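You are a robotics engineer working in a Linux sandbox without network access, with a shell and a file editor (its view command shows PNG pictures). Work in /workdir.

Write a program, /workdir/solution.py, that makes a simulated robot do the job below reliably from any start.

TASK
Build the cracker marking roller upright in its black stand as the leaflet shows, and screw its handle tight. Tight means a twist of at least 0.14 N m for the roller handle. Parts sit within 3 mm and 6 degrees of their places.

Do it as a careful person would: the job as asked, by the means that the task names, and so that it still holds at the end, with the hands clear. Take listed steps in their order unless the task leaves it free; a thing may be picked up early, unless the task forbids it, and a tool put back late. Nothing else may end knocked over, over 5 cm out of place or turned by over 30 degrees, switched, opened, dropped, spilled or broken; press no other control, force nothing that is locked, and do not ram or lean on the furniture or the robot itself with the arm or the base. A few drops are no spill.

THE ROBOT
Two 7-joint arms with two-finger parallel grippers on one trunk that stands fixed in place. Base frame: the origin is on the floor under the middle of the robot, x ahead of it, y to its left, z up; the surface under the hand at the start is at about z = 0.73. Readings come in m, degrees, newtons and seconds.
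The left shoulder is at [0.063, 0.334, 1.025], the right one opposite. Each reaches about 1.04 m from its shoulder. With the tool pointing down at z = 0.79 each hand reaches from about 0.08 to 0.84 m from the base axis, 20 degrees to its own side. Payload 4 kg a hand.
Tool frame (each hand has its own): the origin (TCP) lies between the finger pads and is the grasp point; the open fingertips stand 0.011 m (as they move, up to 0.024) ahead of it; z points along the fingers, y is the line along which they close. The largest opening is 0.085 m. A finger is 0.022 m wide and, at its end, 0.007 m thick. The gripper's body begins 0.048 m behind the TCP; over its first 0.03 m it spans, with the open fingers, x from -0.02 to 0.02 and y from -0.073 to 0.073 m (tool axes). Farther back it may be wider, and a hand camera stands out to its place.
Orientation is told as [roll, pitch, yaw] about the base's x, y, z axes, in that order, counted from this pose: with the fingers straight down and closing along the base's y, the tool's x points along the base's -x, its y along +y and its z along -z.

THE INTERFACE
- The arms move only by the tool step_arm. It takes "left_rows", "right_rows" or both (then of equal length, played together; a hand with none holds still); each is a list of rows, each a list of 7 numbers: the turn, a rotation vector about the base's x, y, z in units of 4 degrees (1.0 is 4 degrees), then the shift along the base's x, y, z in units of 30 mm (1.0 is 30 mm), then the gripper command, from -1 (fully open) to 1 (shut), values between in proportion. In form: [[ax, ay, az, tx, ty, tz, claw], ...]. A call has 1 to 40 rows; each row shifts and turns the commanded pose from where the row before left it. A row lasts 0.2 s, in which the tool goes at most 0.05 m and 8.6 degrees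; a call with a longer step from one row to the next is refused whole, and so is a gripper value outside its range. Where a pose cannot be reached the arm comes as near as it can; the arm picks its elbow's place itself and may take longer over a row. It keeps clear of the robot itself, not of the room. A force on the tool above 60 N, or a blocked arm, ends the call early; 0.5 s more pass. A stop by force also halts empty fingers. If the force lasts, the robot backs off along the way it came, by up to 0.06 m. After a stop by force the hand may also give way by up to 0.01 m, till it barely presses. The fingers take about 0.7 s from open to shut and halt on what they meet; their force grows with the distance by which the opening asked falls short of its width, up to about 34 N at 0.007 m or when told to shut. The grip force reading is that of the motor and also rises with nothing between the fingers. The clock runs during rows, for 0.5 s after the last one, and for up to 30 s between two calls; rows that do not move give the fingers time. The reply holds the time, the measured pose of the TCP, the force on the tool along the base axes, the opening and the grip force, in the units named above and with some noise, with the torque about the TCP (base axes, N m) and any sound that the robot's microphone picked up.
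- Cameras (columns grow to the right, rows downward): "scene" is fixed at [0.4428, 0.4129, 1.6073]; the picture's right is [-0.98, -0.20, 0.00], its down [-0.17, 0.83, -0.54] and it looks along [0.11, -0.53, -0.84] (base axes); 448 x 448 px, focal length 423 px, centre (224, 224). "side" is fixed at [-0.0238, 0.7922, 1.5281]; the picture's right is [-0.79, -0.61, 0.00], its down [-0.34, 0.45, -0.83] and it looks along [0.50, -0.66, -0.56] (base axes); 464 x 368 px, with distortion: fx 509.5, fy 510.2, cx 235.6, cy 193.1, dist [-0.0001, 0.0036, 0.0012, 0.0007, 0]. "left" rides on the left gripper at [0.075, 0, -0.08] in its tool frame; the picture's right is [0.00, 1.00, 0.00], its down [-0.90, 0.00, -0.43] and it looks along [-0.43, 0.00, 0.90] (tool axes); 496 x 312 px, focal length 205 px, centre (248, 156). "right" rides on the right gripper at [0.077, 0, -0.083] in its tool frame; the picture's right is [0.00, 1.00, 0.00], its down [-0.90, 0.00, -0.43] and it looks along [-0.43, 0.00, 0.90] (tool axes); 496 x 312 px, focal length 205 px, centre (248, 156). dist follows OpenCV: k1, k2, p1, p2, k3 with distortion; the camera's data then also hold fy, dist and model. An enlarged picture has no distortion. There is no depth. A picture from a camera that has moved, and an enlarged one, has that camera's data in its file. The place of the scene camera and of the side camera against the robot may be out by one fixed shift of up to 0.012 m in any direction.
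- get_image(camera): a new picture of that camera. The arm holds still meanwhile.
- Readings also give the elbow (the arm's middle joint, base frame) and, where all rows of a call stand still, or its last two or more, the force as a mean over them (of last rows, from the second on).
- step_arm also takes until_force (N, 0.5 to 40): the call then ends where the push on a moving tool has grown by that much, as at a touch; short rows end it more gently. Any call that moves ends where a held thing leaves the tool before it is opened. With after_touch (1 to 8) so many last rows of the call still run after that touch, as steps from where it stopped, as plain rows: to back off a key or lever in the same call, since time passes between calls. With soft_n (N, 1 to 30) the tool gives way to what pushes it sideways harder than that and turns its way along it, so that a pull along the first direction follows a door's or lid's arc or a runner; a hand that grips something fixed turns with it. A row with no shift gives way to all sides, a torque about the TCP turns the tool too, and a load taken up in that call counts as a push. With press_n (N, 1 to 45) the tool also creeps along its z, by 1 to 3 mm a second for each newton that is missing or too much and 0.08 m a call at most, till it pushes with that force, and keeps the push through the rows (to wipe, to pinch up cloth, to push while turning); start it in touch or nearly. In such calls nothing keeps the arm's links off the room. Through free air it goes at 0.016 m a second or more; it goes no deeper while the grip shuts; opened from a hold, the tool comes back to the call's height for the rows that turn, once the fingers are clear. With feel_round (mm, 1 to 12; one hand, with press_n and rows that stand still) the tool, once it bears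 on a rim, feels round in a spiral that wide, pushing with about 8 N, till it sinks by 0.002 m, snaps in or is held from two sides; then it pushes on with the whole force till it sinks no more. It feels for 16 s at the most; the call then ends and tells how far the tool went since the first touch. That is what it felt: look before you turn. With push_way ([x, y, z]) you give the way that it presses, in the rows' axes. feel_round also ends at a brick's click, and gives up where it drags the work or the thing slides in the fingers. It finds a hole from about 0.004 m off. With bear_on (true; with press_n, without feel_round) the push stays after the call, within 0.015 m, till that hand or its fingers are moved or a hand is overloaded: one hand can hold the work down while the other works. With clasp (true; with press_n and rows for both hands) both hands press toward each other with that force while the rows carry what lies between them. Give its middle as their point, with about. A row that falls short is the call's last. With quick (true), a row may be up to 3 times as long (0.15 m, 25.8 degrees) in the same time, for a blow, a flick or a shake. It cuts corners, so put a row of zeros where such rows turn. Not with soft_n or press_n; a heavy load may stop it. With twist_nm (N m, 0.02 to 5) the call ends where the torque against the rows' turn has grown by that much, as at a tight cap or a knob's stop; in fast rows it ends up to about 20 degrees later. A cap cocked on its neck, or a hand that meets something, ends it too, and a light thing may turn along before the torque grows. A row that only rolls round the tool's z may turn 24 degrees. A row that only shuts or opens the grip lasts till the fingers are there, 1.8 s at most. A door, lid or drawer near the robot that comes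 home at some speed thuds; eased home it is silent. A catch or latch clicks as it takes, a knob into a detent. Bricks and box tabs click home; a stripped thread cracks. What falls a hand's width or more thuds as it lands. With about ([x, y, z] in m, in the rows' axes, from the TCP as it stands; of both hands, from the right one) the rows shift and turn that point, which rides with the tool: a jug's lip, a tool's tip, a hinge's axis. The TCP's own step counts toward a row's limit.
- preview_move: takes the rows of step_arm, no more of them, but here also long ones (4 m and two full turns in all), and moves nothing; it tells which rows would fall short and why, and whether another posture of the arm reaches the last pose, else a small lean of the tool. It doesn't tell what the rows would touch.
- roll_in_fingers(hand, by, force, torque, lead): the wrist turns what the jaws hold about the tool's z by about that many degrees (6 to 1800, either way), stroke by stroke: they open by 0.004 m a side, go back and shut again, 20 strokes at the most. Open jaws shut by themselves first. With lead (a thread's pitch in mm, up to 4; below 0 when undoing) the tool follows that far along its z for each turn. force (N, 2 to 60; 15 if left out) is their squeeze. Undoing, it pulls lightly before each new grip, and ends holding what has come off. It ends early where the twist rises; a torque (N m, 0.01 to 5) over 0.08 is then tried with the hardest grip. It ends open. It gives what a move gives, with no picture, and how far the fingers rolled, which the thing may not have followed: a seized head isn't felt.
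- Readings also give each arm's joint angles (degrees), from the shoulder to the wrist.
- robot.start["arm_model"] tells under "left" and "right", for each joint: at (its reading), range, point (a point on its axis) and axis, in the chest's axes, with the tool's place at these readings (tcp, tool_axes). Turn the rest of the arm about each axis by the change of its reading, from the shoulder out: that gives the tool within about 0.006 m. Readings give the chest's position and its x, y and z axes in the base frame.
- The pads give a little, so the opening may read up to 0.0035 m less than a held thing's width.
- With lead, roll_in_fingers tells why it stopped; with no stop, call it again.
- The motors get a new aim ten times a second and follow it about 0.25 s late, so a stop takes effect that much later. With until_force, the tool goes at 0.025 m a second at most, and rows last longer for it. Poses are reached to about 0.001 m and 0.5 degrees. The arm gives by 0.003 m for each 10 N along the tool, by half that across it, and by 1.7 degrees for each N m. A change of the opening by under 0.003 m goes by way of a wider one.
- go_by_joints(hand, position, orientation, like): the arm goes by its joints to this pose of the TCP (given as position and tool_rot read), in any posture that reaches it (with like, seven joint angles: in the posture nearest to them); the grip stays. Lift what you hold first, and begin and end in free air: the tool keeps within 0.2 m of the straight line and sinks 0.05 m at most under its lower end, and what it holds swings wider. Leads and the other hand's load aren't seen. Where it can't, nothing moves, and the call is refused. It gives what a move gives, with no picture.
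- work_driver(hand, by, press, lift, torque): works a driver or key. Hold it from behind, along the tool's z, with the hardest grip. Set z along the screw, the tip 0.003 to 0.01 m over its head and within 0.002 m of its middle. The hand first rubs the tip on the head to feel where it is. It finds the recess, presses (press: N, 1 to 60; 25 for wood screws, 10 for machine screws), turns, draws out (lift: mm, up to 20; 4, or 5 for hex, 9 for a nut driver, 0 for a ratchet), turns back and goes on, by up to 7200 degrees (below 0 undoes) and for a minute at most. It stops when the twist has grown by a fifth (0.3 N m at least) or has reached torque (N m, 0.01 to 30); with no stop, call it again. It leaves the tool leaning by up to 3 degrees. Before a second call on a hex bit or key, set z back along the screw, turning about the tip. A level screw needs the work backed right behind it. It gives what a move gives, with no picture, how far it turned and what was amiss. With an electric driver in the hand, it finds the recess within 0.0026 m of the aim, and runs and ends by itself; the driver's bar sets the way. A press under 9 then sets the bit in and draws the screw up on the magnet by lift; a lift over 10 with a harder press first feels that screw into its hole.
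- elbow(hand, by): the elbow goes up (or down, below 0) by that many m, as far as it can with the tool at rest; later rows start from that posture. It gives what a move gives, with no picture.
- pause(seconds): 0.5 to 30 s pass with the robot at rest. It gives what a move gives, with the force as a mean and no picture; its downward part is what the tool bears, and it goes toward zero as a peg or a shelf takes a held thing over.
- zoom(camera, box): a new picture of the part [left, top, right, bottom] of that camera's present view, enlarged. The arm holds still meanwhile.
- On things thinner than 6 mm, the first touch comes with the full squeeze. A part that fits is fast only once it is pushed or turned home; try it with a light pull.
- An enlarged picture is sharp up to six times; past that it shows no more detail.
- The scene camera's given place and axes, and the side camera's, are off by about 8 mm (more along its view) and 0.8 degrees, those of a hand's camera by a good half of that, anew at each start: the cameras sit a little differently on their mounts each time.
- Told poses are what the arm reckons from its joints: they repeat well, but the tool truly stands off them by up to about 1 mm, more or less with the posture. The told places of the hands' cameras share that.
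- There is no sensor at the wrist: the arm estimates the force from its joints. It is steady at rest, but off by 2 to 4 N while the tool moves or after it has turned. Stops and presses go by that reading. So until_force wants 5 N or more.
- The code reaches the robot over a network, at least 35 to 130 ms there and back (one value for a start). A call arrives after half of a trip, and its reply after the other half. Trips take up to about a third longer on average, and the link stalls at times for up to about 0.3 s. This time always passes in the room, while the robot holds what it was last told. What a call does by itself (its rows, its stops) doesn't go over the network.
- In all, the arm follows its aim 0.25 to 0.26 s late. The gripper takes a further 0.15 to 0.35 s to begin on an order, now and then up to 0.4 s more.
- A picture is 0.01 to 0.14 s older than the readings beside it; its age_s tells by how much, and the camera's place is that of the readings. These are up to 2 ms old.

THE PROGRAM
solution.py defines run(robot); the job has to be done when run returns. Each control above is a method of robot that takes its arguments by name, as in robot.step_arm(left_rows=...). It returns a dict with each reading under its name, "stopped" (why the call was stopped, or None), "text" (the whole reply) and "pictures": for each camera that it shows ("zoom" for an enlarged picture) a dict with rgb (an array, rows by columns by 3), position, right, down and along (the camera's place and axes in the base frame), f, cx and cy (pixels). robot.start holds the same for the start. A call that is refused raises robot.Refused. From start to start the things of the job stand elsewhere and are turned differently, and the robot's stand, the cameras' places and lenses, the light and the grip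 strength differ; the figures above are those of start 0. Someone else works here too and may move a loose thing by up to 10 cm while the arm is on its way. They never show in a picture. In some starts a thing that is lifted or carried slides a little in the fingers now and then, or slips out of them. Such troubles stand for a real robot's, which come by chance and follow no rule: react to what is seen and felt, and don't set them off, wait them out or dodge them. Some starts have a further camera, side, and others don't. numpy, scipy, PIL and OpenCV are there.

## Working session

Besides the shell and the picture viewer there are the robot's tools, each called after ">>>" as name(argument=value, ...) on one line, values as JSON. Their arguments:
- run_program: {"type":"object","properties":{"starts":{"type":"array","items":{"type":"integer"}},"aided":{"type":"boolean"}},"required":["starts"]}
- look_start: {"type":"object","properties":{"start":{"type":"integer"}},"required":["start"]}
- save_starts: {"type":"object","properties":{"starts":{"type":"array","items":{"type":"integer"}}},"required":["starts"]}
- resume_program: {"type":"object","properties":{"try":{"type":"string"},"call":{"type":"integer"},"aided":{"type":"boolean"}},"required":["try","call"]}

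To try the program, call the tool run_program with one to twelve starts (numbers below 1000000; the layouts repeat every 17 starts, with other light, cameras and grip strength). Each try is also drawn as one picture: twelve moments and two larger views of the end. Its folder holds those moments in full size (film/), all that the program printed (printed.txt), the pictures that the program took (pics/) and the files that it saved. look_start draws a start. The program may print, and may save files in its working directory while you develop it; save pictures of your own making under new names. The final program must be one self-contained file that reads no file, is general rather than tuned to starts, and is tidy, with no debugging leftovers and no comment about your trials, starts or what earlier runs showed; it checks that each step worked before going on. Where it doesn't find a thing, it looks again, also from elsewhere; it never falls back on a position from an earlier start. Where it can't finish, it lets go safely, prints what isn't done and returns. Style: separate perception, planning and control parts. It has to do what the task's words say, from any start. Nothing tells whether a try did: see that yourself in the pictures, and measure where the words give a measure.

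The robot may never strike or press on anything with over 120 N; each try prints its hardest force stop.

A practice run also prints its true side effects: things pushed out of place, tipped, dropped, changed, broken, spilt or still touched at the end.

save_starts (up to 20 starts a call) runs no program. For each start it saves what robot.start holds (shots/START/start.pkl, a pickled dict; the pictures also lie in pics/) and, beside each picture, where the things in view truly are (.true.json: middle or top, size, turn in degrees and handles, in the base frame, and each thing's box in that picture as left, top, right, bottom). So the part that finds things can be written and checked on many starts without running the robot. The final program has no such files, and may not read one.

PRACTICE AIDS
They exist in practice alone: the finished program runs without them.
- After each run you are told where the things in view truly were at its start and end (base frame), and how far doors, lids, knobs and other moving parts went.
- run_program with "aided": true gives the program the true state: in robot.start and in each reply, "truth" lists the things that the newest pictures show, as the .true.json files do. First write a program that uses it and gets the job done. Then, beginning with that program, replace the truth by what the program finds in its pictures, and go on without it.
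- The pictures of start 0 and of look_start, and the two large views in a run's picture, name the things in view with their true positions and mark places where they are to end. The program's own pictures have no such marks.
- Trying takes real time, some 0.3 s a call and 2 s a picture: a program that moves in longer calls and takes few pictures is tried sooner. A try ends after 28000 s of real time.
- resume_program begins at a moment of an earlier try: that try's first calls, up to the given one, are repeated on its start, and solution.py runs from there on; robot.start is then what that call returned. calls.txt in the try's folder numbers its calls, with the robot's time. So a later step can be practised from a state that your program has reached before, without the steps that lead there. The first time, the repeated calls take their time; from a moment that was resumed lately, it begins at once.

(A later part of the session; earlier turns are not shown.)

```bash
cd /workdir; cat src/11_find.py
```

```text
# ======================================================================================
# Perception: finding the things
# ======================================================================================

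# Brightness, redness and blueness against the grey board: the usual values and their spread.
RED = [((-0.1, 0.75, -0.2), (0.6, 0.27, 0.15)), ((0.35, 0.38, -0.08), (0.35, 0.12, 0.07))]
COLOURS = {
    "guide ring": [((0.05, -0.27, -0.42), (0.6, 0.12, 0.18))],
    "short spacer": [((-0.65, 0.32, -0.19), (0.55, 0.13, 0.13))],
    "long spacer": [((0.18, 0.22, -0.37), (0.4, 0.10, 0.12))],
    "marking wheel": [((0.62, 0.02, -0.02), (0.33, 0.09, 0.14))],
    "handle": RED,
    "axle": RED,
}
WELL_SEEN = 0.42    # the least support for a thing to count as seen
ON_THE_FLAT = (0.004, 0.004, 0, 0, 0, 4 * DEG)    # spreads for a thing that can only slide and turn


def best_fit(shape, guesses, pictures, reach, step, spread, keep=3):
    """Search about each guess, refine the few best, and give (support, pose) of the very best."""
    fits = []
    for _, pose in search(shape, guesses, pictures, reach, step)[:keep]:
        pose = refine(shape, pose, pictures, spread, max(step, 0.001))
        fits.append((support(shape, pose, pictures)[0], pose))
    return max(fits, key=lambda entry: entry[0])


def calibrate(camera, pad_pictures, opening, board=None, pictures=()):
    """Find a camera's true place by its hand's pads and, if given, by the board's edges.

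    Gives whether the pads are seen.
    """
    pads, tool = pads_shape(opening), Pose(np.zeros(3))
    pad_pictures = [picture.in_tool_frame() for picture in pad_pictures]
    if board is None:
        camera.mount = camera.told_mount
        _, found = search(pads, [tool], pad_pictures, (0.016, 0.014, 0.016), 0.002)[0]
        camera.mount = camera.mount.shifted(-found.p)

    def sightings(x):
        from_tool = camera.mount.nudged(x[:6]).inverse()
        return [(picture, pads, from_tool) for picture in pad_pictures] + [
            (picture, board_shape, from_tool @ picture.tool.inverse() @ board.pose.nudged(x[6:]))
            for picture in pictures]

    spread = [0.003] * 3 + [0.8 * DEG] * 3 + [0.008, 0.008, 0.0003, 0, 0, 1 * DEG]
    for reach in (0.006 if pictures else 0.002, 0.002):
        camera.mount = camera.mount.nudged(fit_edges(sightings, spread, reach)[:6])
    return support(pads, tool, pad_pictures)[0] > WELL_SEEN


def find_board(pictures):
    middle = 0.5, -0.08, BOARD_Z - HALF_SIZE["board"][2]
    guesses = [upright(middle, yaw * DEG) for yaw in range(-12, 13, 2)]
    score, pose = best_fit(board_shape, guesses, pictures, (0.2, 0.22, 0), 0.012,
                           (0.01, 0.01, 0, 0, 0, 2 * DEG))
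    return Thing("board", pose) if score > 0.3 else None


def leaflet_face(across, up):
    """Points of the leaflet's face in its frame, by their place across it and their height."""
    across, up = np.broadcast_arrays(across, up)
    return np.stack([up * np.tan(LEAFLET_LEAN), across, up], -1)


def find_leaflet(board, pictures):
    """The leaflet beyond the board, by how much whiter it is inside its outline than outside."""
    across, up, side = np.linspace(-0.2, 0.2, 30), np.linspace(0.01, 0.12, 8), LEAFLET_WIDTH / 2
    inside, outside = (np.vstack([leaflet_face(across, inset), leaflet_face(side - inset, up),
                                  leaflet_face(inset - side, up)]) for inset in (0.005, -0.005))
    shifts = shift_grid((0.09, 0.22, 0), 0.006)
    middle = np.append(board.pose.apply(0.27 * EX)[:2], TABLE_Z)
    best = 0.1 * len(inside), None
    for yaw in np.arange(-24, 25, 2) * DEG:
        pose, scores = upright(middle, yaw), 0
        for picture in pictures:
            (inner, shown), (outer, also_shown) = (picture.colours(pose.apply(points) + shifts[:, None])
                                                   for points in (inside, outside))
            whiter = np.clip((inner - outer) @ (1, -1, 2), -0.1, 0.4) * (inner[..., 0] > 0)
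            scores = scores + (whiter * shown * also_shown).sum(1)
        if scores.max() > best[0]:
            best = scores.max(), pose.shifted(shifts[scores.argmax()])
    return best[1]


def fit_stand(guesses, pictures, scene):
    """The support for the stand near the best of the guesses, and its pose there."""
    guesses = [pose.nudged([0, 0, 0, 0, 0, yaw * DEG]) for pose in guesses for yaw in (-5, 0, 5)]
    shape = block_shape if scene.mounted else stand_shape
    return best_fit(shape, guesses, pictures, (0.012, 0.012, 0), 0.002, ON_THE_FLAT)


def find_stand(scene, pictures):
    """The stand's pose: where it was if it still shows there, else anywhere on the board; or None."""
    score, pose = (0, None) if scene.stand is None else fit_stand([scene.stand.pose], pictures, scene)
    if score < WELL_SEEN:
        rise = scene.board.half[2] + HALF_SIZE["stand"][2]
        places = scene.board.pose.apply(shift_grid((0.12, 0.32, 0), 0.08) + rise * EZ)
        guesses = [upright(place, yaw * DEG) for place in places for yaw in range(0, 90, 10)]
        rough = search(block_shape if scene.mounted else stand_shape, guesses, pictures, (0.04, 0.04, 0), 0.01)
        score, pose = fit_stand([pose for _, pose in rough[:12]], pictures, scene)
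    return pose if score > WELL_SEEN else None


def likeness(colours, kind):
    distances = [(((colours - usual) / spread) ** 2).sum(-1) for usual, spread in COLOURS[kind]]
    return np.exp(-np.min(distances, 0) / 2).astype(np.float32)


def colour_spots(kind, picture, scene):
    """Places on the table where a picture taken from above has a spot of this part's colour."""
    def blurred(image, size):
        return cv2.GaussianBlur(image, (0, 0), size * picture.f / (picture.eye.p[2] - BOARD_Z))

    radius, _, half_length = HALF_SIZE[kind]
    alike, brightness = likeness(picture.colour, kind), picture.colour[..., 0]
    response = blurred(alike, 0.55 * radius) - 0.7 * blurred(alike, 1.6 * radius)
    if kind in DISCS:
        bore = blurred(brightness, 2 * BORE_RADIUS) - blurred(brightness, 0.6 * BORE_RADIUS)
        response += np.clip(bore, 0, 0.5) * blurred(alike, 0.55 * radius)
    peaks = (response >= cv2.dilate(response, np.ones((21, 21)))) & (response > 0.1)
    rows, columns = np.nonzero(peaks & (picture.hidden_beyond > 1))
    spots = []
    for k in np.argsort(-response[rows, columns]):
        ray = picture.ray((columns[k], rows[k]))
        for surface in (BOARD_Z + 2 * HALF_SIZE["stand"][2], BOARD_Z, TABLE_Z):
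            place = picture.eye.p + ray * (surface + min(half_length, 0.018) - picture.eye.p[2]) / ray[2]
            if scene.surface_z(place) > surface - 0.001:
                break
        if scene.off_board(place) < 0.3:
            spots.append(place)
    return spots[:10]


def body_shape(kind):
    """The shape of a part's coloured body, that is without the axle's rod."""
    return SHAPES[kind] if kind in DISCS else bar_shape(kind)


def colour_match(kind, pose, pictures):
    """How much the part's colour fills its outline, and how much it lies round it (0 to 1)."""
    inner, outer = [], []
    for picture in pictures:
        points, _, weights = edges_in_view(body_shape(kind), picture.eye.inverse() @ pose)
        outline = points[(weights > CREASE) & (np.hypot(*points[:, :2].T) > 2 * BORE_RADIUS)]
        for scale, values in ((0.5, inner), (0.8, inner), (1.3, outer), (1.8, outer)):
            colours, shown = picture.colours(pose.apply(scale * outline))
            values += list(likeness(colours[shown], kind))
    return np.mean(inner or [0]), np.mean(outer or [0])


def resting_poses(kind, place, scene):
    """The ways in which a part can lie at a place: level, or sloping down from an edge."""
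    def direction(yaw):
        return scene.board.pose.R @ turn(yaw * DEG * EZ)

    if kind in DISCS:
        step = (HALF_SIZE[kind][0] + 0.012) * EX
        downhill = [yaw for yaw in range(0, 360, 45) if scene.surface_z(place + direction(yaw) @ step)
                    < scene.surface_z(place - direction(yaw) @ step)]
        stances = [(0, 0), *product((18, 34), downhill)]
        stances += [(90, yaw) for yaw in range(0, 180, 20) if "spacer" in kind]
    else:
        stances = [(90, yaw) for yaw in range(0, 180, 12)]
        stances += [(0, yaw) for yaw in range(0, 90, 15) if kind == "handle"]
    return [scene.settled(kind, Pose(place, direction(yaw) @ turn(tilt * DEG * EY))) for tilt, yaw in stances]


def fit_resting(kind, guesses, pictures, scene, reach, step):
    """The best pose of a part that rests on something; one that lies almost level is set level."""
    shape = body_shape(kind)
    spread = np.array([0.003, 0.003, 0.003, 6 * DEG, 6 * DEG, 0 if kind in DISCS else 5 * DEG])
    score, pose = best_fit(shape, guesses, pictures, (reach, reach, 0), step, spread)
    upmost = np.abs(pose.R[2]).argmax()
    up = pose.R[:, upmost] * np.sign(pose.R[2, upmost])
    if kind in DISCS and upmost != 2:
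        up = unit(EZ - pose.axis * pose.axis[2])
    on_the_flat = np.ptp(scene.surface_z(pose.p + circle(HALF_SIZE[kind][0] + 0.003, 0, 16))) == 0
    if angle_between(up, EZ) < (35 if on_the_flat else 14) * DEG:
        to_part = Pose(np.zeros(3), swing(up, EZ) @ pose.R)
        rise = HALF_SIZE[kind][upmost]
        level = upright([*pose.p[:2], scene.surface_z(pose.p) + rise])
        level_score, level = best_fit(moved_shape(shape, to_part), [level], pictures, (0.005, 0.005, 0),
                                      0.001, ON_THE_FLAT)
        if level_score > score - (0.1 if on_the_flat else 0.06):
            return level_score, level @ to_part
    return score, pose


def with_rod(grip, pictures):
    """The pose of a red grip turned toward the end at which a rod is best seen, and its support."""
    guesses = [grip.nudged([0, 0, 0, flip, 0, 0]).turned(turn(yaw * DEG * EZ), grip.p)
               for flip in (0, np.pi) for yaw in np.arange(-4, 4.1, 0.5)]
    return search(rod_shape, guesses, pictures, (0, 0, 0), 0.001)[0]


def sighting(kind, guesses, pictures, scene):
    """How sure a part is to lie near one of the guessed poses (0 if it is not there), and its pose."""
    score, pose = fit_resting(kind, guesses, pictures, scene, 0.015, 0.003)
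    inside, around = colour_match(kind, pose, pictures)
    if score < WELL_SEEN or inside < max(0.15, 1.6 * around):
        return 0, pose
    if kind == "axle":
        rod_score, pose = with_rod(pose, pictures)
        score = score + rod_score if rod_score > 0.2 else 0
    return score and score + 0.4 * (inside - around) - max(0, scene.off_board(pose.p) - 0.04), pose


def find_loose(wanted, pictures, scene):
    """The best sightings of the wanted parts, which may name a kind several times."""
    sightings = []
    for kind in sorted(set(wanted)):
        tried = []
        for place in (spot for picture in pictures for spot in colour_spots(kind, picture, scene)):
            if all(np.linalg.norm(place - other) > 0.012 for other in tried):
                tried.append(place)
                score, pose = sighting(kind, resting_poses(kind, place, scene), pictures, scene)
                sightings.append((score, Thing(kind, pose)))
    things, missing = [], list(wanted)
    for score, thing in sorted(sightings, key=lambda entry: -entry[0]):
        apart = all(np.linalg.norm((thing.pose.p - other.pose.p)[:2]) > 0.85 * (thing.half[0] + other.half[0])
                    for other in things)
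        if score > WELL_SEEN and apart and thing.kind in missing:
            missing.remove(thing.kind)
            things.append(thing)
    return things


def read_survey(scene, pictures, wanted):
    """Bring the scene up to date from pictures of the whole board."""
    for picture in pictures:
        picture.take_for_grey(scene.board.pose.apply(shift_grid((0.14, 0.34, 0), 0.02)))
    if scene.leaflet is None:
        scene.leaflet = find_leaflet(scene.board, pictures)
    if scene.leaflet is not None:
        side = LEAFLET_WIDTH / 2
        corners = leaflet_face([-side, side, side, -side], [0.004, 0.004, LEAFLET_HEIGHT, LEAFLET_HEIGHT])
        for picture in pictures:
            picture.hide_within(scene.leaflet.apply(corners))
    stand = find_stand(scene, pictures)
    if stand is None:
        raise Trouble("the stand is not to be seen")
    scene.place_stand(stand)
    if scene.mounted:
        heights = np.arange(-0.02, scene.stack_height + 0.001, 0.005)
        radii = np.where((heights < 0) | (scene.stack_height == 0), 0.017, 0.03)
        for picture in pictures:
            picture.hide_behind_balls(np.array([scene.on_rod(height) for height in heights]), radii)
    scene.loose = find_loose(wanted, pictures, scene)
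```

```bash
cd /workdir; cat src/12_close.py src/20_plan.py | head -c 29000
```

```text
def see_again(thing, picture, scene):
    """A loose part as a close picture shows it, or None if it is not where it was."""
    guesses = [thing.pose, *resting_poses(thing.kind, thing.pose.p, scene)]
    score, pose = sighting(thing.kind, guesses, [picture], scene)
    if not score:
        return None
    if thing.kind == "axle":
        pose = refine(axle_shape, pose, [picture], (0.0005,) * 3 + (1 * DEG, 1 * DEG, 0), 0.0015)
    elif pose.axis @ thing.pose.axis < 0:
        pose = pose.nudged([0, 0, 0, np.pi, 0, 0])
    return replace(thing, pose=pose)


def with_hole_found(handle, picture):
    """The handle posed with its hole at the right end, if the picture shows one of its end faces."""
    eye = handle.pose.local(picture.eye.p)
    side = np.sign(eye[2])
    end = side * handle.half[2]
    if side * unit(eye - end * EZ)[2] < 0.35 or not picture.colours(handle.pose.apply(end * EZ))[1]:
        return handle
    shifts = shift_grid((0.0015, 0.0015, 0), 0.0005) @ handle.pose.R.T
    mouth = support(lambda eye: circle_edge(0.005, end, least=32), handle.pose, [picture], shifts, 0.0005)
    is_right = (mouth.max() > 0.35) == (side < 0)
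    return Thing("handle", handle.pose if is_right else handle.pose.nudged([0, 0, 0, np.pi, 0, 0]), True)


def pitched(part, angle):
    """The pose of a held part after it has swung about the line between the pads."""
    return part.pose.turned(turn(angle * EY), (fingertip_reach(grip_width(part.kind)) - 0.008) * EZ)


def see_held_disc(part, pictures):
    """The pose of a disc between the pads, or None; the search widens until the disc shows well."""
    best = WELL_SEEN, None
    for reach, step, pitches in ((0.0014, 0.0007, (0,)), (0.006, 0.001, range(-12, 13, 3)),
                                 (0.02, 0.002, range(-60, 61, 5))):
        spread = step, 0.0005, step, 2 * DEG, 3 * DEG, 0
        guesses = [pitched(part, pitch * DEG) for pitch in pitches]
        score, pose = best_fit(SHAPES[part.kind], guesses, pictures, (reach, 0, reach), step, spread)
        if score > best[0] + 0.04:
            best = score, pose
        if best[0] > 0.65 and reach > 0.002:
            break
    return best[1]


def see_held_bar(part, pictures):
    """The pose of the handle or the axle between the pads, or None.

    The camera sees a bar from within the plane in which it can slide, and so tells little of its
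    distance. The answer is therefore the least slide that puts its two ends where they show.
    """
    ends, whole, best = ends_shape(part.kind), SHAPES[part.kind], (0, None)
    for reach, step, swing_most, doubt in ((0, 0.001, 0, 0), (0.01, 0.001, 16, 0.25), (0.024, 0.002, 64, 0.4)):
        shifts, guesses = shift_grid((reach, 0, reach), step), []
        for pitch in np.linspace(-swing_most, swing_most, 17 if reach else 1) * DEG:
            guess = pitched(part, pitch)
            scores = (support(whole, guess, pictures, shifts, step) + support(ends, guess, pictures, shifts, step)
                      - 0.3 * np.hypot(np.linalg.norm(shifts, axis=1), 0.04 * pitch) / max(reach, step))
            guesses.append((scores.max(), guess.shifted(shifts[scores.argmax()])))
        _, guess = max(guesses, key=lambda entry: entry[0])
        pose = refine(ends, guess, pictures, (0.0007, 0, 0.0007, 0, 0.5 * DEG, 0), 0.0015)
        scores = [support(shape, pose, pictures)[0] for shape in (ends, whole)]
        if min(scores) > WELL_SEEN and sum(scores) - doubt > best[0]:
            best = sum(scores) - doubt, pose
        if scores[0] > 0.6 and best[1] is not None:
            break
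    return best[1]


def see_held(part, picture):
    """The part between the pads as the picture shows it, posed in the tool frame, or None."""
    pose = (see_held_disc if part.kind in DISCS else see_held_bar)(part, [picture.in_tool_frame()])
    return pose and replace(part, pose=pose)


def top_shape(kind):
    """What shows of the newest part in the stand, in its own frame."""
    if kind != "axle":
        return SHAPES[kind]
    socket_rim = SOCKET_DEPTH - HALF_SIZE["axle"][2]

    def edges(eye):
        whole = bar_shape(kind)(eye)
        return whole[whole[:, 2] > socket_rim]
    return edges


def stack_shape(scene):
    """The bare rod and the newest part under it, in the frame of the seated axle."""
    kind, end = scene.mounted[-1], HALF_SIZE["axle"][2] + ROD_LENGTH
    top = HALF_SIZE["axle"][2] + scene.stack_height
    newest = moved_shape(top_shape(kind), Pose((top - HALF_SIZE[kind][2]) * EZ))

    def edges(eye):
        thread = cylinder_edges(ROD_RADIUS, max(top, end - THREAD_LENGTH), end - ROD_CHAMFER, eye)
        cap = circle_edge(ROD_RADIUS - ROD_CHAMFER, end, 1.0, 32)
        return np.vstack([newest(eye) * [1, 1, 1, 1, 1, 1, 0.4], rod_shape(eye, top), cap,
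                          thread[(thread[:, 2] < end - ROD_CHAMFER - 1e-6)]])
    return edges


def fit_stack(scene, picture):
    """The support for the axle in the stand, and its pose; it has some play in the socket."""
    spread = 0.001, 0.001, 0.0003, 0.5 * DEG, 0.5 * DEG, 2 * DEG * (len(scene.mounted) == 1)
    guesses = [scene.axle.nudged([0, 0, 0, x * DEG, y * DEG, 0]) for x, y in product((-1, 0, 1), repeat=2)]
    return best_fit(stack_shape(scene), guesses, [picture], (0.003, 0.003, 0), 0.001, spread)


def see_seat(scene, picture):
    """Bring the stand and the axle in it up to date from a close picture; gives whether they show."""
    score, stand = fit_stand([scene.stand.pose], [picture], scene)
    anew = copy(scene)
    if score > WELL_SEEN:
        anew.place_stand(stand)
    if not scene.mounted:
        scene.place_stand(anew.stand.pose)
        return score > WELL_SEEN
    (score, axle), (old_score, old_axle) = fit_stack(anew, picture), fit_stack(scene, picture)
    if score > max(0.35, old_score - 0.05):
        scene.stand, scene.axle = anew.stand, axle
    elif old_score > 0.35:
        scene.axle = old_axle
    return max(score, old_score) > 0.35


def is_in_place(kind, pose, picture):
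    """Whether the picture shows a part in the stand at this pose."""
    spread = 0.001, 0.001, 0.001, 1 * DEG, 1 * DEG, 0 if kind in DISCS else 3 * DEG
    turns = range(0, 90, 6) if kind == "handle" else (0,)
    guesses = [pose.nudged([0, 0, 0, 0, 0, yaw * DEG]) for yaw in turns]
    score, seen = best_fit(top_shape(kind), guesses, [picture], (0.002, 0.002, 0), 0.001, spread)
    if kind == "marking wheel" and colour_match(kind, seen, [picture])[0] < 0.25:
        return False    # a guide ring lower down can show the same outline
    return score > WELL_SEEN and abs(seen.p[2] - pose.p[2]) < 0.003 and angle_between(seen.axis, EZ) < 5 * DEG


# ======================================================================================
# Planning
# ======================================================================================

class ArmModel:
    """Kinematics of one arm, for many postures at once."""

    def __init__(self, start, hand):
        model = start["arm_model"][hand]
        chest = Pose(np.array(start["chest position"]), np.array(start["chest axes"]).T)
        self.reference = np.radians(model["at"])
        self.low, self.high = np.radians(model["range"]).T
        self.low[5] = 0    # the wrist is to bend one way only, so that no route flips it
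        self.points = chest.apply(model["point"])
        self.axes = unit(np.array(model["axis"]) @ chest.R.T)
        tool_axes = Rotation.from_matrix(chest.R @ np.array(model["tool_axes"]).T).as_matrix()
        self.tool = Pose(chest.apply(model["tcp"]), tool_axes)

    def forward(self, joints):
        """The TCP's places and orientations, and each joint's point and axis."""
        joints = np.atleast_2d(joints)
        R, shift = np.tile(np.eye(3), (len(joints), 1, 1)), np.zeros((len(joints), 3))
        points, axes = [], []
        for point, axis, angle in zip(self.points, self.axes, (joints - self.reference).T):
            points.append(R @ point + shift)
            axes.append(R @ axis)
            R = R @ turn(angle[:, None] * axis)
            shift = points[-1] - R @ point
        return R @ self.tool.p + shift, R @ self.tool.R, np.stack(points, 1), np.stack(axes, 1)

    def pose(self, joints):
        p, R, _, _ = self.forward(joints)
        return Pose(p[0], R[0])

    def solve(self, p, R, joints, rounds):
        """Least-motion steps toward the poses, as the robot takes them; also what is left over."""
        lever = 0.3
        for _ in range(rounds):
            now_p, now_R, points, axes = self.forward(joints)
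            error = np.hstack([p - now_p, lever * turn_between(now_R, R)])
            rows = np.concatenate([np.cross(axes, now_p[:, None] - points), lever * axes], 2)
            normal = rows.transpose(0, 2, 1) @ rows + 1e-4 * np.eye(6)
            step = (rows @ np.linalg.solve(normal, error[..., None]))[..., 0]
            step /= np.maximum(1, np.abs(step).max(1, keepdims=True) / 0.4)
            joints = np.clip(joints + step, self.low, self.high)
        return joints, np.linalg.norm(error, axis=1)

    def limit_margin(self, joints):
        return np.minimum(joints - self.low, self.high - joints).min(-1)


def joint_way(start, goal):
    """How far apart postures are; the last joint, which only turns the hand, counts for less."""
    return np.linalg.norm((start - goal) * (1, 1, 1, 1, 1, 1, 0.4), axis=-1)


def hand_balls(opening):
    """Balls (x, y, z, radius) in the tool frame that fill the gripper, its camera and the wrist."""
    side, tip = opening / 2, fingertip_reach(opening)
    finger = [(x, side + 0.0035, tip - back, 0.0035)
              for x in (-0.0075, 0, 0.0075) for back in (0.0035, 0.011, 0.019, 0.027, 0.034)]
    finger += [(x, side + 0.008, tip - back, 0.006)
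               for x in (-0.004, 0.004) for back in (0.012, 0.022, 0.032)]
    finger += [(0, side + 0.010, tip - 0.046, 0.014), (0, side + 0.022, tip - 0.052, 0.013),
               (0, side / 2 + 0.042, tip / 2 - 0.064, 0.015), (0, 0.060, -0.078, 0.016),
               (0.008, side / 2 + 0.010, tip / 2 - 0.062, 0.012),
               (-0.008, side / 2 + 0.010, tip / 2 - 0.062, 0.012),
               (0, 0.010, -0.066, 0.020), (0, 0.026, -0.088, 0.022),
               (-0.044, 0.008, -0.092, 0.014), (-0.044, 0.008, -0.112, 0.014),
               (0.058, 0.020, -0.172, 0.032)]
    middle = [(0, 0, -0.125, 0.040), (0, 0, -0.165, 0.050), (0, 0, -0.21, 0.052),
              (0, 0, -0.26, 0.056), (0.052, 0, -0.110, 0.012), (0.082, 0, -0.099, 0.023)]
    return np.vstack([finger, np.array(finger) * [1, -1, 1, 1], middle])


def thing_balls(kind, pose):
    """Balls that fill a part at this pose."""
    radius, _, half_length = HALF_SIZE[kind]
    if kind in DISCS:
        angles = np.linspace(0, 2 * np.pi, 10, endpoint=False)
        ring = radius - half_length
        balls = [(ring * np.cos(a), ring * np.sin(a), 0, half_length) for a in angles]
    else:
        balls = [(0, 0, z, 0.015) for z in np.linspace(-0.018, 0.018, 4)]
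    if kind == "axle":
        balls += [(0, 0, half_length + z, 0.007) for z in np.linspace(0.01, ROD_LENGTH, 12)]
    balls = np.array(balls)
    return np.c_[pose.apply(balls[:, :3]), balls[:, 3]]


def place_balls(balls, p, R):
    """Tool-frame balls at many tool poses: an array of poses by balls by 4."""
    centres = balls[:, :3] @ R.transpose(0, 2, 1) + p[:, None]
    return np.concatenate([centres, np.broadcast_to(balls[:, 3:], (len(p), len(balls), 1))], 2)


class Obstacles:
    """Boxes and cylinders, with the distance of balls from the nearest of them."""

    def __init__(self):
        self.solids = []

    def add(self, pose, half, is_round=False):
        self.solids.append((pose, np.asarray(half, float), is_round))

    def add_between(self, low, high):
        self.add(Pose((np.array(low) + high) / 2), (np.array(high) - low) / 2)

    def add_thing(self, thing):
        self.add(thing.pose, thing.half, thing.kind in DISCS)
        if thing.kind == "axle":
            middle = thing.pose @ Pose((thing.half[2] + ROD_LENGTH / 2) * EZ)
            self.add(middle, (ROD_RADIUS, ROD_RADIUS, ROD_LENGTH / 2), True)

    def clearance(self, balls):
        nearest = np.full(balls.shape[:-1], 1.0)
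        for pose, half, is_round in self.solids:
            local = np.abs(pose.local(balls[..., :3]))
            if is_round:
                over = np.stack([np.hypot(local[..., 0], local[..., 1]) - half[0],
                                 local[..., 2] - half[2]], -1)
            else:
                over = local - half
            distance = np.linalg.norm(np.maximum(over, 0), axis=-1) + np.minimum(over.max(-1), 0)
            nearest = np.minimum(nearest, distance)
        return (nearest - balls[..., 3]).min(-1)


def room_obstacles(scene):
    """The fixed furniture, placed by the board that lies on it, and the robot's own frame."""
    room = Obstacles()
    if scene.board is None:
        room.add_between((-1, -2, 0), (2, 2, 0.88))
        room.add_between((0.66, -2, 0), (2, 2, 1.0))
        nearest_x, farthest_x, y = 0.36, 0.60, -0.05
    else:
        nearest_x = farthest_x = scene.board.pose.p[0]
        y = scene.board.pose.p[1] + 0.01
    room.add_between((-1, -2, 1.25), (farthest_x - 0.05, y - 0.43, 2))     # shelf on the right
    room.add_between((-1, -2, 1.07), (farthest_x - 0.15, y - 0.54, 1.3))   # its brackets
    room.add_between((-1, -2, 0), (2, y - 0.64, 2))                        # wall on the right
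    room.add_between((nearest_x + 0.35, -2, 1.43), (2, 2, 2))              # shelves ahead
    room.add_between((nearest_x + 0.57, -2, 0), (2, 2, 2))                 # wall ahead
    room.add_between((-0.3, -0.5, 0), (0.17, 0.5, 0.75))                   # the arms' plinth
    room.add_between((-0.2, -0.06, 0), (0.0, 0.06, 2))                     # the mast
    room.add_between((-0.2, -0.16, 1.55), (0.08, 0.16, 2))                 # the head
    return room


def table_obstacles(scene, without=None):
    """Everything that stands or lies on the table."""
    things = Obstacles()
    for thing in scene.loose:
        if thing is not without:
            things.add_thing(thing)
    if scene.leaflet is not None:
        slant = LEAFLET_HEIGHT / np.cos(LEAFLET_LEAN)
        face = scene.leaflet @ Pose(np.zeros(3), turn(LEAFLET_LEAN * EY))
        things.add(face @ Pose(np.array([0.05, 0, slant / 2])),
                   (0.05, LEAFLET_WIDTH / 2 + 0.015, slant / 2 + 0.005))
    elif scene.board is not None:
        things.add_between((scene.board.pose.p[0] + 0.22, -2, 0), (2, 2, TABLE_Z + LEAFLET_HEIGHT))
    if scene.stand is not None:
        things.add_thing(scene.stand)
    if scene.mounted:
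        shoulder = Pose(scene.on_rod(0), scene.axle.R)
        radius = HALF_SIZE["guide ring" if scene.stack_height else "long spacer"][0]
        things.add(shoulder, (ROD_RADIUS, ROD_RADIUS, ROD_LENGTH + 0.002), True)
        things.add(shoulder.shifted(-0.02 * EZ), (radius, radius, 0.02 + scene.stack_height), True)
    if "handle" in scene.mounted:
        things.add(Pose(scene.on_rod(ROD_LENGTH)), (0.017, 0.017, 0.05), True)
    return things


def surface_obstacles(scene):
    surfaces = Obstacles()
    surfaces.add_between((-1, -2, 0), (2, 2, TABLE_Z))
    if scene.board is not None:
        surfaces.add_thing(scene.board)
    return surfaces


class Grip(NamedTuple):
    """How a part is taken."""
    lean: int    # of the hand against the part's axis, in degrees
    along: float = 0.0    # how far from the usual place, along that axis


@dataclass(eq=False)
class Stroke:
    """Straight moves of one hand: a route by the joints ends at the first of the poses."""
    poses: list
    cost: float = 0.0
    hold: Pose = None    # the part's pose in the tool frame, where the stroke grasps one
    grip: Grip = None
    joints: np.ndarray = None
    hand: str = None

    def samples(self, count=4):
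        poses = [self.poses[0]]
        for start, end in zip(self.poses, self.poses[1:]):
            poses += [start.toward(end, (k + 1) / count) for k in range(count)]
        return np.array([pose.p for pose in poses]), np.array([pose.R for pose in poses])


class Planner:
    """Chooses postures for strokes and finds routes between postures that touch nothing."""

    ARM_MARGIN = 0.015
    ROUTE_MARGIN = 0.012
    STROKE_MARGIN = 0.003

    def __init__(self, start, scene):
        self.arms = {hand: ArmModel(start, hand) for hand in HANDS}
        self.scene = scene
        self.random = np.random.default_rng(0)

    def _link_balls(self, points):
        shoulder, elbow, wrist = points[:, 1], points[:, 3], points[:, 5]
        centres = [shoulder + share * (elbow - shoulder) for share in (0.3, 0.5, 0.7, 0.85, 1)]
        centres += [elbow + share * (wrist - elbow) for share in (0.2, 0.4, 0.6, 0.8, 1)]
        return np.concatenate([np.stack(centres, 1), np.full((len(points), 10, 1), 0.064)], 2)

    def _other_arm(self, hand, postures):
        other = HANDS[1 - HANDS.index(hand)]
        p, R, points, _ = self.arms[other].forward(postures[other])
        hand_part = np.array([(0.02, 0, z, 0.085) for z in (-0.04, -0.12, -0.2)])
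        return np.vstack([self._link_balls(points)[0], place_balls(hand_part, p, R)[0]])

    def _arm_clearance(self, hand, joints, postures):
        """Distance of the links from the room, the table's things, the other arm and the base."""
        arm = self.arms[hand]
        p, R, points, _ = arm.forward(joints)
        links = self._link_balls(points)
        hand_part = place_balls(np.array([(0.02, 0, z, 0.08) for z in (-0.04, -0.12, -0.2)]), p, R)
        solids = Obstacles()
        solids.solids = table_obstacles(self.scene).solids + surface_obstacles(self.scene).solids
        room = room_obstacles(self.scene)
        own_base = Obstacles()
        own_base.add(Pose(arm.points[0]), (0.07, 0.07, 0.19), True)
        outer = np.concatenate([links[:, 6:], hand_part], 1)
        whole = np.concatenate([links, hand_part], 1)
        other = self._other_arm(hand, postures)
        between = (np.linalg.norm(whole[:, :, None, :3] - other[:, :3], axis=-1)
                   - whole[:, :, None, 3] - other[:, 3]).min((1, 2))
        return np.minimum.reduce([solids.clearance(links), room.clearance(links), between - 0.01,
                                  room.clearance(place_balls(hand_balls(0.06), p, R)),
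                                  own_base.clearance(outer)])

    def _seeds(self, hand, p, R):
        """Rough elbow-up postures for each pose: several elbow swings, each with several wrist rolls."""
        arm = self.arms[hand]
        reach = p - 0.31 * R[:, :, 2] - arm.points[1]
        sense = np.sign(arm.axes[0][2])
        bearing = np.arctan2(reach[:, 1], reach[:, 0])
        seeds = []
        for elbow_swing in (-0.9, -0.45, 0, 0.45, 0.9):
            for roll, bend in ((0, 1.0), (1.5, 1.0), (-1.5, 1.0), (2.6, 0.6), (-2.6, 0.6)):
                joints = np.tile([0, 0.7, elbow_swing, 1.5, roll, bend, 0], (len(p), 1))
                joints[:, 0] = sense * bearing + 0.6 * elbow_swing
                _, seed_R, _, axes = arm.forward(joints)
                twist = np.einsum("ni,ni->n", turn_between(seed_R, R), axes[:, 6])
                joints[:, 6] = np.clip(twist, -2.8, 2.8)
                seeds.append(joints)
        return np.stack(seeds, 1)

    def rank(self, hand, strokes, postures, opening, things, load=None, effort=0.2, limit=120):
        """The strokes that this hand can make, best first, with each posture to begin them in.

        effort is the cost of a radian of the way there.
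        """
        arm = self.arms[hand]
        if not strokes:
            return []
        p, R = (np.array(part) for part in zip(*(stroke.samples() for stroke in strokes)))
        steps = p.shape[1]
        balls = hand_balls(opening) if load is None else np.vstack([hand_balls(opening), load])
        gaps = things.clearance(place_balls(balls, p.reshape(-1, 3), R.reshape(-1, 3, 3)))
        gaps = gaps.reshape(-1, steps).min(1)
        wrist_reach = np.linalg.norm(p - 0.31 * R[..., 2] - arm.points[1], axis=-1)
        costs = np.array([stroke.cost for stroke in strokes]) + 60 * np.maximum(0, 0.02 - gaps)
        usable = np.flatnonzero((gaps > self.STROKE_MARGIN) & (wrist_reach.max(1) < 0.735)
                                & (wrist_reach.min(1) > 0.25))
        usable = usable[np.argsort(costs[usable], kind="stable")][:limit]
        if not len(usable):
            return []

        seeds = self._seeds(hand, p[usable, 0], R[usable, 0])
        seeds = np.concatenate([seeds, np.tile(postures[hand], (len(usable), 1, 1))], 1)
        index = np.repeat(usable, seeds.shape[1])
        first, error = arm.solve(p[index, 0], R[index, 0], seeds.reshape(-1, 7), 25)
        sane = (error < 1e-3) & (first[:, 1] > -0.2) & (np.abs(first[:, [0, 2]]).max(1) < 2.0)
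        index, first = index[sane], first[sane]
        joints, extra = first, np.zeros(len(first))
        for step in range(steps):
            if not len(index):
                return []
            moved, error = arm.solve(p[index, step], R[index, step], joints, 5)
            margin = arm.limit_margin(moved)
            room = self._arm_clearance(hand, moved, postures)
            extra = np.maximum(extra, 4 * np.maximum(0, 25 * DEG - margin)
                               + 12 * np.maximum(0, 0.06 - room)
                               + 0.4 * np.maximum(0, np.abs(moved[:, 6]) - 100 * DEG))
            good = ((error < 1e-3) & (margin > 5 * DEG) & (room > self.ARM_MARGIN)
                    & (np.abs(moved - joints).max(1) < 0.6))
            index, first, joints, extra = index[good], first[good], moved[good], extra[good]
        if not len(index):
            return []
        is_roofed = self._arm_clearance(hand, self._raised(hand, first), postures) < 0
        total = (costs[index] + extra + 2 * is_roofed + effort * joint_way(first, postures[hand])
                 + 0.15 * np.abs(first[:, 2]) + 0.1 * np.abs(first[:, 4]))
        ranked = {}
        for k in np.argsort(total):
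            stroke = replace(strokes[index[k]], cost=total[k], joints=first[k], hand=hand)
            ranked.setdefault((index[k], *np.round(first[k, [2, 4, 6]] / 1.2)), stroke)
        return list(ranked.values())

    def route(self, hand, goal, postures, opening, load=None):
        """Postures to pass on the way to the goal, each reached straight by the joints, or None."""
        arm, start = self.arms[hand], postures[hand]
        balls = hand_balls(opening) if load is None else np.vstack([hand_balls(opening), load])
        things = table_obstacles(self.scene)
        things.solids += surface_obstacles(self.scene).solids

        def spare(joints):
            p, R, _, _ = arm.forward(joints)
            return np.minimum(things.clearance(place_balls(balls, p, R)) - self.ROUTE_MARGIN,
                              self._arm_clearance(hand, joints, postures) - self.ARM_MARGIN)

        ends = np.array([start, goal])
        allowed = np.minimum(spare(ends), 0) - 1e-4

        def is_clear(a, b):
            joints = np.linspace(a, b, 3 + int(np.abs(b - a).max() / 0.025))
            from_ends = np.abs(joints[:, None] - ends).max(-1)
            needed = (allowed + 0.08 * from_ends).min(1).clip(None, 0.015)
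            return bool(np.all(spare(joints) >= needed))

        if is_clear(start, goal):
            return [goal]
        raised = self._raised(hand, ends)
        for between in (raised[:1], raised[1:], raised):
            path = [start, *between, goal]
            if all(is_clear(a, b) for a, b in zip(path, path[1:])):
                return path[1:]
        return self._search(arm, start, goal, raised, spare, is_clear)

    def _raised(self, hand, joints):
        """These postures with the hand lifted over all that stands on the table."""
        p, R, _, _ = self.arms[hand].forward(joints)
        p[:, 2] = np.maximum(p[:, 2] + 0.04, 1.03)
        return self.arms[hand].solve(p, R, joints, 12)[0]

    def _search(self, arm, start, goal, raised, spare, is_clear):
        """Grow a tree of free straight moves from each end until they can be joined."""
        shares = self.random.uniform(0, 1, (400, 1))
        samples = raised[0] + shares * (raised[1] - raised[0]) + self.random.normal(0, 0.35, (400, 7))
        samples = samples[(arm.limit_margin(samples) > 8 * DEG) & (spare(samples) > 0.02)]
        length = np.abs(samples - start).max(1) + np.abs(samples - goal).max(1)
        trees = [[start]], [[goal]]
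        for joints in [*raised, *samples[np.argsort(length)][:50]]:
            branches = []
            for tree in trees:
                near = sorted(tree, key=lambda path: (len(path), np.abs(path[-1] - joints).max()))
                branches.append(next((path for path in near[:4] if is_clear(path[-1], joints)), None))
            if all(branch is not None for branch in branches):
                return [*branches[0][1:], joints, *branches[1][::-1]]
            for tree, branch in zip(trees, branches):
                if branch is not None:
                    tree.append([*branch, joints])
        return None

    def legs(self, hand, start, goal):
        """Split a straight joint move into legs along which the tool itself goes nearly straight."""
        p = self.arms[hand].forward(np.linspace(start, goal, 15))[0]
        along = unit(p[-1] - p[0])
        bulge = np.linalg.norm(np.cross(p - p[0], along), axis=1).max()
        sag = min(p[0, 2], p[-1, 2]) - p[:, 2].min()
        if bulge < 0.12 and sag < 0.03:
            return [goal]
        middle = (start + goal) / 2
        return self.legs(hand, start, middle) + self.legs(hand, middle, goal)
```

```bash
cd /workdir; cat src/12_close.py src/20_plan.py | tail -c +29001; cat src/21_strokes.py src/30_control.py
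```

```text
# The grips from which a part can be mounted, each with its cost, and those with which it can
# be carried to another place.
MOUNT_GRIPS = {
    "axle": {Grip(70): 0, Grip(62): 0.1, Grip(78): 0.2},
    "handle": {Grip(0): 0, Grip(15): 0.1, Grip(30): 0.3},
    **dict.fromkeys(DISCS, {Grip(lean): 0.01 * max(0, lean - 30) for lean in (10, 20, 30, 42, 50, 56)}),
}
CARRY_GRIPS = {
    "axle": {Grip(lean, along): 15 * along for lean in (90, 70, 110, -90) for along in (0, 0.035, 0.06, 0.085, 0.11)},
    "handle": {Grip(lean): 0 for lean in (0, 180, *range(-135, -29, 15), *range(30, 136, 15))},
    **dict.fromkeys(DISCS, {Grip(lean): 0 for lean in (0, 20, -20, 40, -40, 60, 80)}),
}
HOVER = 0.06          # above a grasp, where the hand takes a close look
ABOVE_SEAT = 0.03     # above the rod's tip or the socket, where it looks at what it holds


def pad_clearance(kind):
    """How far the shut pads keep off what a part lies on; a wheel's thin rim needs all their length."""
    return 0.0 if kind == "marking wheel" else 0.0015


def pad_outline(kind):
    """Points round the ends of both pads, shut on such a part and open, in the tool frame."""
    width, opening = grip_width(kind), open_width(kind)
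    tip = fingertip_reach(width)
    outline = [(x, 0) for x in np.linspace(-1, 1, 7)] + [(x, back) for x in (-1, 1) for back in (0.005, 0.01, 0.02)]
    return np.array([(x * PAD_HALF_WIDTH, side * y, tip - back) for x, back in outline for side in (-1, 1)
                     for y in (width / 2, opening / 2 + PAD_THICKNESS)])


def hand_on_part(kind, grip):
    """The tool's pose in the frame of a part that it holds with this grip."""
    lean = grip.lean * DEG
    R, tip = hand_rotation(0, lean), fingertip_reach(grip_width("rod" if grip.along else kind))
    if kind not in DISCS:
        height, depth = (0.019, 0.007) if kind == "axle" else (0.03 * np.cos(lean) ** 3 * 0.6, 0.009)
        depth += 0.004 * (kind == "handle") * np.cos(lean) ** 8
        return Pose((height + grip.along) * EZ - R @ ((tip - depth) * EZ), R)
    # The pads' lowest corner stays just above the disc's underside, and the disc's axis runs
    # well within both of the edges that meet there.
    bite, side = min(HALF_SIZE[kind][2] - pad_clearance(kind), 0.008), 1 if lean >= 0 else -1
    corner = np.array([side * (bite + 0.004) * np.tan(np.pi / 4 - abs(lean)), 0, -bite])
    return Pose(corner - R @ (-side * PAD_HALF_WIDTH, 0, tip), R)


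def body_clears(obstacles, pose, opening):
    """Whether the hand behind its pads keeps off these obstacles."""
    balls = hand_balls(opening)
    balls = balls[balls[:, 2] < fingertip_reach(opening) - 0.04]
    return obstacles.clearance(np.c_[pose.apply(balls[:, :3]), balls[:, 3]]) > 0.005


def grasp_strokes(thing, grips, scene):
    """Ways down onto a part; grips maps each grip to its cost."""
    kind, surfaces, itself = thing.kind, surface_obstacles(scene), Obstacles()
    itself.add_thing(thing)
    if kind in DISCS:
        frames = [Pose(thing.pose.p, swing(EZ, side * thing.pose.axis)) for side in (1, -1)
                  if side * thing.pose.axis[2] > -0.3]
        downhill = np.arctan2(thing.pose.axis[1], thing.pose.axis[0]) if thing.tilt > 5 * DEG else 0
        yaws = downhill + np.arange(0, 360, 15) * DEG
        lifts = np.arange(0, 0.0026 if kind == "marking wheel" else 0.0036, 0.0005)
    else:
        frames, yaws, lifts = [thing.pose], np.arange(4) * 90 * DEG, np.arange(0, 0.0061, 0.0005)
    strokes = []
    for grip, frame, yaw in product(grips, frames, yaws):
        part = frame @ upright((0, 0, 0), yaw)
        grasp = part @ hand_on_part(kind, grip)
        askew = abs(grasp.R[2, 1])
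        if askew > 0.35 or grasp.axis[2] > -0.35:
            continue
        between = gripped(kind, grasp.inverse() @ part)
        opening = open_width(between)
        points = np.pad(grasp.apply(pad_outline(between)) + lifts[:, None, None] * EZ, ((0, 0), (0, 0), (0, 1)))
        enough = lifts[surfaces.clearance(points) > pad_clearance(kind) - 0.0003]
        if len(enough) and body_clears(surfaces, grasp, opening) and body_clears(itself, grasp, opening):
            grasp = grasp.shifted(enough[0] * EZ)
            cost = grips[grip] + 250 * enough[0] + 3 * askew
            strokes.append(Stroke([grasp.shifted(HOVER * EZ), grasp], cost, grasp.inverse() @ part, grip))
    return strokes


def is_free(stroke, thing, scene):
    """Whether the open hand keeps off all other things on this way down to a part."""
    balls = place_balls(hand_balls(open_width(gripped(thing.kind, stroke.hold))), *stroke.samples())
    return table_obstacles(scene, thing).clearance(balls).min() > 0.0015


def seat_of(kind, scene):
    """Where a part's middle is when it meets the rod's tip or the socket's rim, and when it is down."""
    half = HALF_SIZE[kind][2]
    if kind == "axle":
        return scene.axle.p + SOCKET_DEPTH * EZ, scene.axle.p
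    below = ROD_LENGTH - HANDLE_LEAD_IN if kind == "handle" else scene.stack_height
    return scene.on_rod(ROD_LENGTH + half), scene.on_rod(below + half)


def tool_for(kind, hold, place, near, scene):
    """The tool's pose, turned least from orientation near, that sets the held part upright at a place."""
    R = swing(near @ hold.axis, EZ) @ near
    if kind == "axle":
        across = scene.stand.pose.R.T @ R @ hold.R[:, 0]
        R = turn(-((np.arctan2(across[1], across[0]) + np.pi / 4) % (np.pi / 2) - np.pi / 4) * EZ) @ R
    return Pose(place - R @ hold.p, R)


def backward(pose):
    """The level direction from a hand's camera toward its fingers' other side."""
    return -unit(np.cross(pose.R[:, 1], EZ)) * np.sign(np.cross(pose.R[:, 1], EZ) @ (pose.R[:, 0] + 0.5 * pose.axis))


def withdrawn(pose):
    return pose.shifted(-WITHDRAW * pose.axis)


def mount_strokes(kind, hold, scene):
    """Ways to mount a held part: a view of its seat, the way down, and the way back."""
    meets, home = seat_of(kind, scene)
    strokes = []
    for yaw in np.arange(0, 360, 90 if kind == "axle" else 15) * DEG:
        near = scene.stand.pose.R @ turn(yaw * EZ) @ hold.R.T
        above = tool_for(kind, hold, meets + ABOVE_SEAT * EZ, near, scene)
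        down = tool_for(kind, hold, home + 0.008 * EZ, near, scene)
        back = {"axle": 0.08, "handle": 0.045}.get(kind, 0.07)
        poses = [above.shifted(back * backward(above) - 0.01 * EZ), above, down]
        if kind == "handle":
            poses += [down.turned(turn(-share * SCREW_STROKE * EZ), home) for share in (0.5, 1)]
            poses += [withdrawn(poses[-1])]
        poses += [withdrawn(down)]
        strokes.append(Stroke(poses, 0, hold))
    return strokes


def probing_shifts(kind):
    """Where to try a part against its seat: at the aim itself, then in a ring round it."""
    return np.vstack([np.zeros(3), circle(0.0016 if kind == "handle" else 0.003, 0, 6)])


def neighbours(things, scene):
    """The other loose parts that lie near enough to these to be in a hand's way, the nearest first."""
    own = Obstacles()
    for thing in things:
        own.add_thing(thing)
    gaps = {other: own.clearance(thing_balls(other.kind, other.pose)) for other in scene.loose if other not in things}
    return sorted((other for other in gaps if gaps[other] < 0.06), key=gaps.get)


def free_spots(scene):
    """A few roomy places on the board, near where both hands work with ease."""
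    spots = scene.board.pose.apply(shift_grid((0.1, 0.3, 0), 0.02) + 0.012 * EZ)
    room = table_obstacles(scene).clearance(np.pad(spots, ((0, 0), (0, 1)))[:, None])
    costs = np.linalg.norm((spots - AHEAD)[:, :2], axis=1) + 4 * np.maximum(0, 0.09 - room)
    chosen = []
    for k in np.argsort(costs):
        if room[k] > 0.04 and all(np.linalg.norm(spots[k] - other) > 0.07 for other in chosen):
            chosen.append(spots[k])
    return chosen[:3]


def set_down_strokes(kind, hold, spots, scene):
    """Ways to set a held part down: discs flat, the axle lying, the handle standing if it can."""
    lying = [turn(90 * DEG * EY) @ turn(roll * DEG * EZ) for roll in range(0, 360, 90)]
    stances = [(np.eye(3), 0)] * (kind != "axle") + [(R, 8) for R in lying if kind not in DISCS]
    stances += [(turn(np.pi * EX), 0)] * (kind in DISCS)
    surfaces, strokes = surface_obstacles(scene), []
    for (rank, spot), (stance, cost) in product(enumerate(spots), stances):
        down = scene.settled(kind, Pose(spot, stance)) @ hold.inverse()
        if down.axis[2] > -0.3 or not body_clears(surfaces, down, open_width(gripped(kind, hold))):
            continue
        for yaw in np.arange(0, 360, 20) * DEG:
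            turned = down.turned(turn(yaw * EZ), spot)
            top_turned_away = max(0.0, (turned @ hold).axis[0] + 0.7) * (kind == "handle" and cost > 0)
            strokes.append(Stroke([turned.shifted(HOVER * EZ), turned], cost + 0.4 * rank + top_turned_away, hold))
    return strokes


def view_strokes(target, sight, camera, yaws, leans, play=0.03):
    """Poses in which the target lies at about sight in the camera's frame; angles in degrees.

    The earlier yaws and leans are the better ones.
    """
    strokes = []
    for shift, (y, yaw), (k, lean) in product(shift_grid((play,) * 3, play), enumerate(yaws), enumerate(leans)):
        R = hand_rotation(yaw * DEG, lean * DEG)
        cost = 0.35 * np.abs(shift).sum() / play + 0.15 * y + 0.25 * k
        strokes.append(Stroke([Pose(target + shift - R @ camera.mount.apply(sight), R)], cost))
    return strokes


def parking_strokes(hand):
    """Poses at the hand's own side of the table, out of the other arm's way."""
    side = 1 if hand == "left" else -1
    return [Stroke([Pose(np.array([x, side * y, 1.0]), hand_rotation(yaw * DEG, lean * DEG))], x - 6 * y)
            for x, y, yaw, lean in product((0.34, 0.42, 0.5), (0.36, 0.43, 0.5), (150, 180, 210), (0, 20, 40))]


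# ======================================================================================
# Control
# ======================================================================================

class Hand:
    """One arm with its gripper and camera: the robot's calls in metres and radians."""

    ROW_SHIFT, ROW_TURN, ROW_SECONDS, MAX_ROWS = 0.03, 4 * DEG, 0.2, 40

    def __init__(self, robot, name, readings):
        self.robot, self.name, self.readings = robot, name, readings
        self.claw = -1.0
        self.camera = Camera(robot.start["pictures"][name], self.pose)
        self.held = None    # the part in the fingers, posed in the tool frame
        self.held_width = 0.0

    def _reading(self, what):
        return np.array(self.readings[f"{self.name}_{what}"], float)

    @property
    def pose(self):
        R = Rotation.from_euler("xyz", self._reading("tool_rot"), degrees=True).as_matrix()
        return Pose(self._reading("position"), R @ FINGERS_DOWN)

    @property
    def joints(self):
        return np.radians(self._reading("joint angles"))

    @property
    def opening(self):
        return float(self._reading("width"))

    @property
    def load(self):
        """Balls that fill the held part, in the tool frame."""
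        return None if self.held is None else thing_balls(self.held.kind, self.held.pose)

    def _call(self, control, **arguments):
        try:
            reply = getattr(self.robot, control)(**arguments)
        except self.robot.Refused as refusal:
            raise Refusal(f"the robot refused a move of the {self.name} arm ({refusal})") from refusal
        self.readings.update(reply)
        if self.held is not None and self.opening < self.held_width - 0.006:
            part, self.held = self.held, None
            self.open_for(part.kind, part.pose)
            raise Trouble(f"the {part.kind} has left the fingers")
        return reply["stopped"]

    def follow(self, poses, settle=2, **options):
        """Pass these poses, one to a row, and come to rest; gives why it was stopped, or None."""
        poses = [self.pose, *poses]
        steps = [(turn_between(a.R, b.R) / self.ROW_TURN, (b.p - a.p) / self.ROW_SHIFT)
                 for a, b in zip(poses, poses[1:])] + [(np.zeros(3), np.zeros(3))] * settle
        rows = [[*map(float, rotation), *map(float, shift), self.claw] for rotation, shift in steps]
        for first in range(0, len(rows), self.MAX_ROWS):
            part = {f"{self.name}_rows": rows[first:first + self.MAX_ROWS]}
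            stopped = self._call("step_arm", **part, **options)
            if stopped:
                return stopped
        return None

    def move(self, goal, speed=0.08, **options):
        """Go straight to a pose; gives why the move was stopped, or None."""
        start = self.pose
        distance, angle = start.gap(goal)
        count = int(np.ceil(max(distance / (speed * self.ROW_SECONDS), angle / (6 * DEG), 1)))
        return self.follow([start.toward(goal, (k + 1) / count) for k in range(count)], **options)

    def reach(self, goal, speed=0.08, within=0.003):
        """Go straight to a pose through free air, and make sure of having got there."""
        for _ in range(3):
            stopped = self.move(goal, speed)
            if stopped or self.pose.gap(goal)[0] < within:
                break
        if self.pose.gap(goal)[0] > within + 0.003:
            raise Trouble(f"the {self.name} hand fell short of its aim ({stopped})")

    def feel(self, goal, force=6.0):
        """Go straight toward a pose until something is in the way; gives the way that is left.

        The force reading wavers, so only a second stop at the same place counts as a touch.
        """
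        left = np.inf
        for _ in range(6):
            stopped = self.move(goal, 0.025, until_force=force)
            before, left = left, self.pose.gap(goal)[0]
            if not stopped or left < 0.003 or before - left < 0.004:
                break
        return left

    def rest(self, rows=2):
        self.follow([], rows)

    def set_opening(self, opening):
        """Open or shut the fingers and wait for them; what they open from is no longer held."""
        if opening > self.opening + 0.002:
            self.held = None
        self.claw = float(np.clip(1 - 2 * opening / MAX_OPENING, -1, 1))
        self.rest(3)

    def open_for(self, kind, hold):
        """Open as far as it takes to go round a part that has this pose in the tool frame."""
        self.set_opening(open_width(gripped(kind, hold)))

    def grip(self, part):
        """Shut the fingers on a part, given in the tool frame, and make sure of its width."""
        self.set_opening(0)
        if not -0.005 < self.opening - grip_width(gripped(part.kind, part.pose)) < 0.003:
            raise Trouble(f"the fingers shut to {self.opening:.3f} m, which is not the {part.kind}")
        self.held, self.held_width = part, self.opening

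    def torque_at_rest(self):
        """The mean torque about the vertical while the arm stands still."""
        torques = []
        for _ in range(4):
            self.rest(1)
            torques.append(self._reading("torque")[2])
        return float(np.mean(torques))

    def go_by_joints(self, goal, joints):
        """Go to a pose in the posture nearest to these joints."""
        angles = Rotation.from_matrix(goal.R @ FINGERS_DOWN).as_euler("xyz", degrees=True)
        stopped = self._call("go_by_joints", hand=self.name, position=goal.p.tolist(),
                             orientation=angles.tolist(), like=np.degrees(joints).tolist())
        if stopped:
            raise Trouble(f"the {self.name} arm did not get there ({stopped})")

    def look(self, box, past_hand=True, past_load=True):
        """The part [left, top, right, bottom] of the camera's view, enlarged.

        What the hand or its load hides is left out, unless they are themselves to be seen.
        """
        raw = self.robot.zoom(camera=self.name, box=[int(v) for v in box])["pictures"]["zoom"]
        picture = Picture(raw, self.camera, self.pose.p)
        hiding = [hand_balls(self.opening)] if past_hand else []
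        if past_load and self.held is not None:
            hiding.append(self.load + (0, 0, 0, 0.003))
            picture.hide_within((picture.tool @ self.held.pose).apply(hull_points(self.held.kind)))
        for balls in hiding:
            picture.hide_behind_balls(picture.tool.apply(balls[:, :3]), balls[:, 3])
        return picture

    def look_at(self, places, radius, **options):
        """An enlarged picture of balls of this radius round places in the room."""
        return self.look(self.camera.box_around(self.pose.local(places), radius), **options)
```

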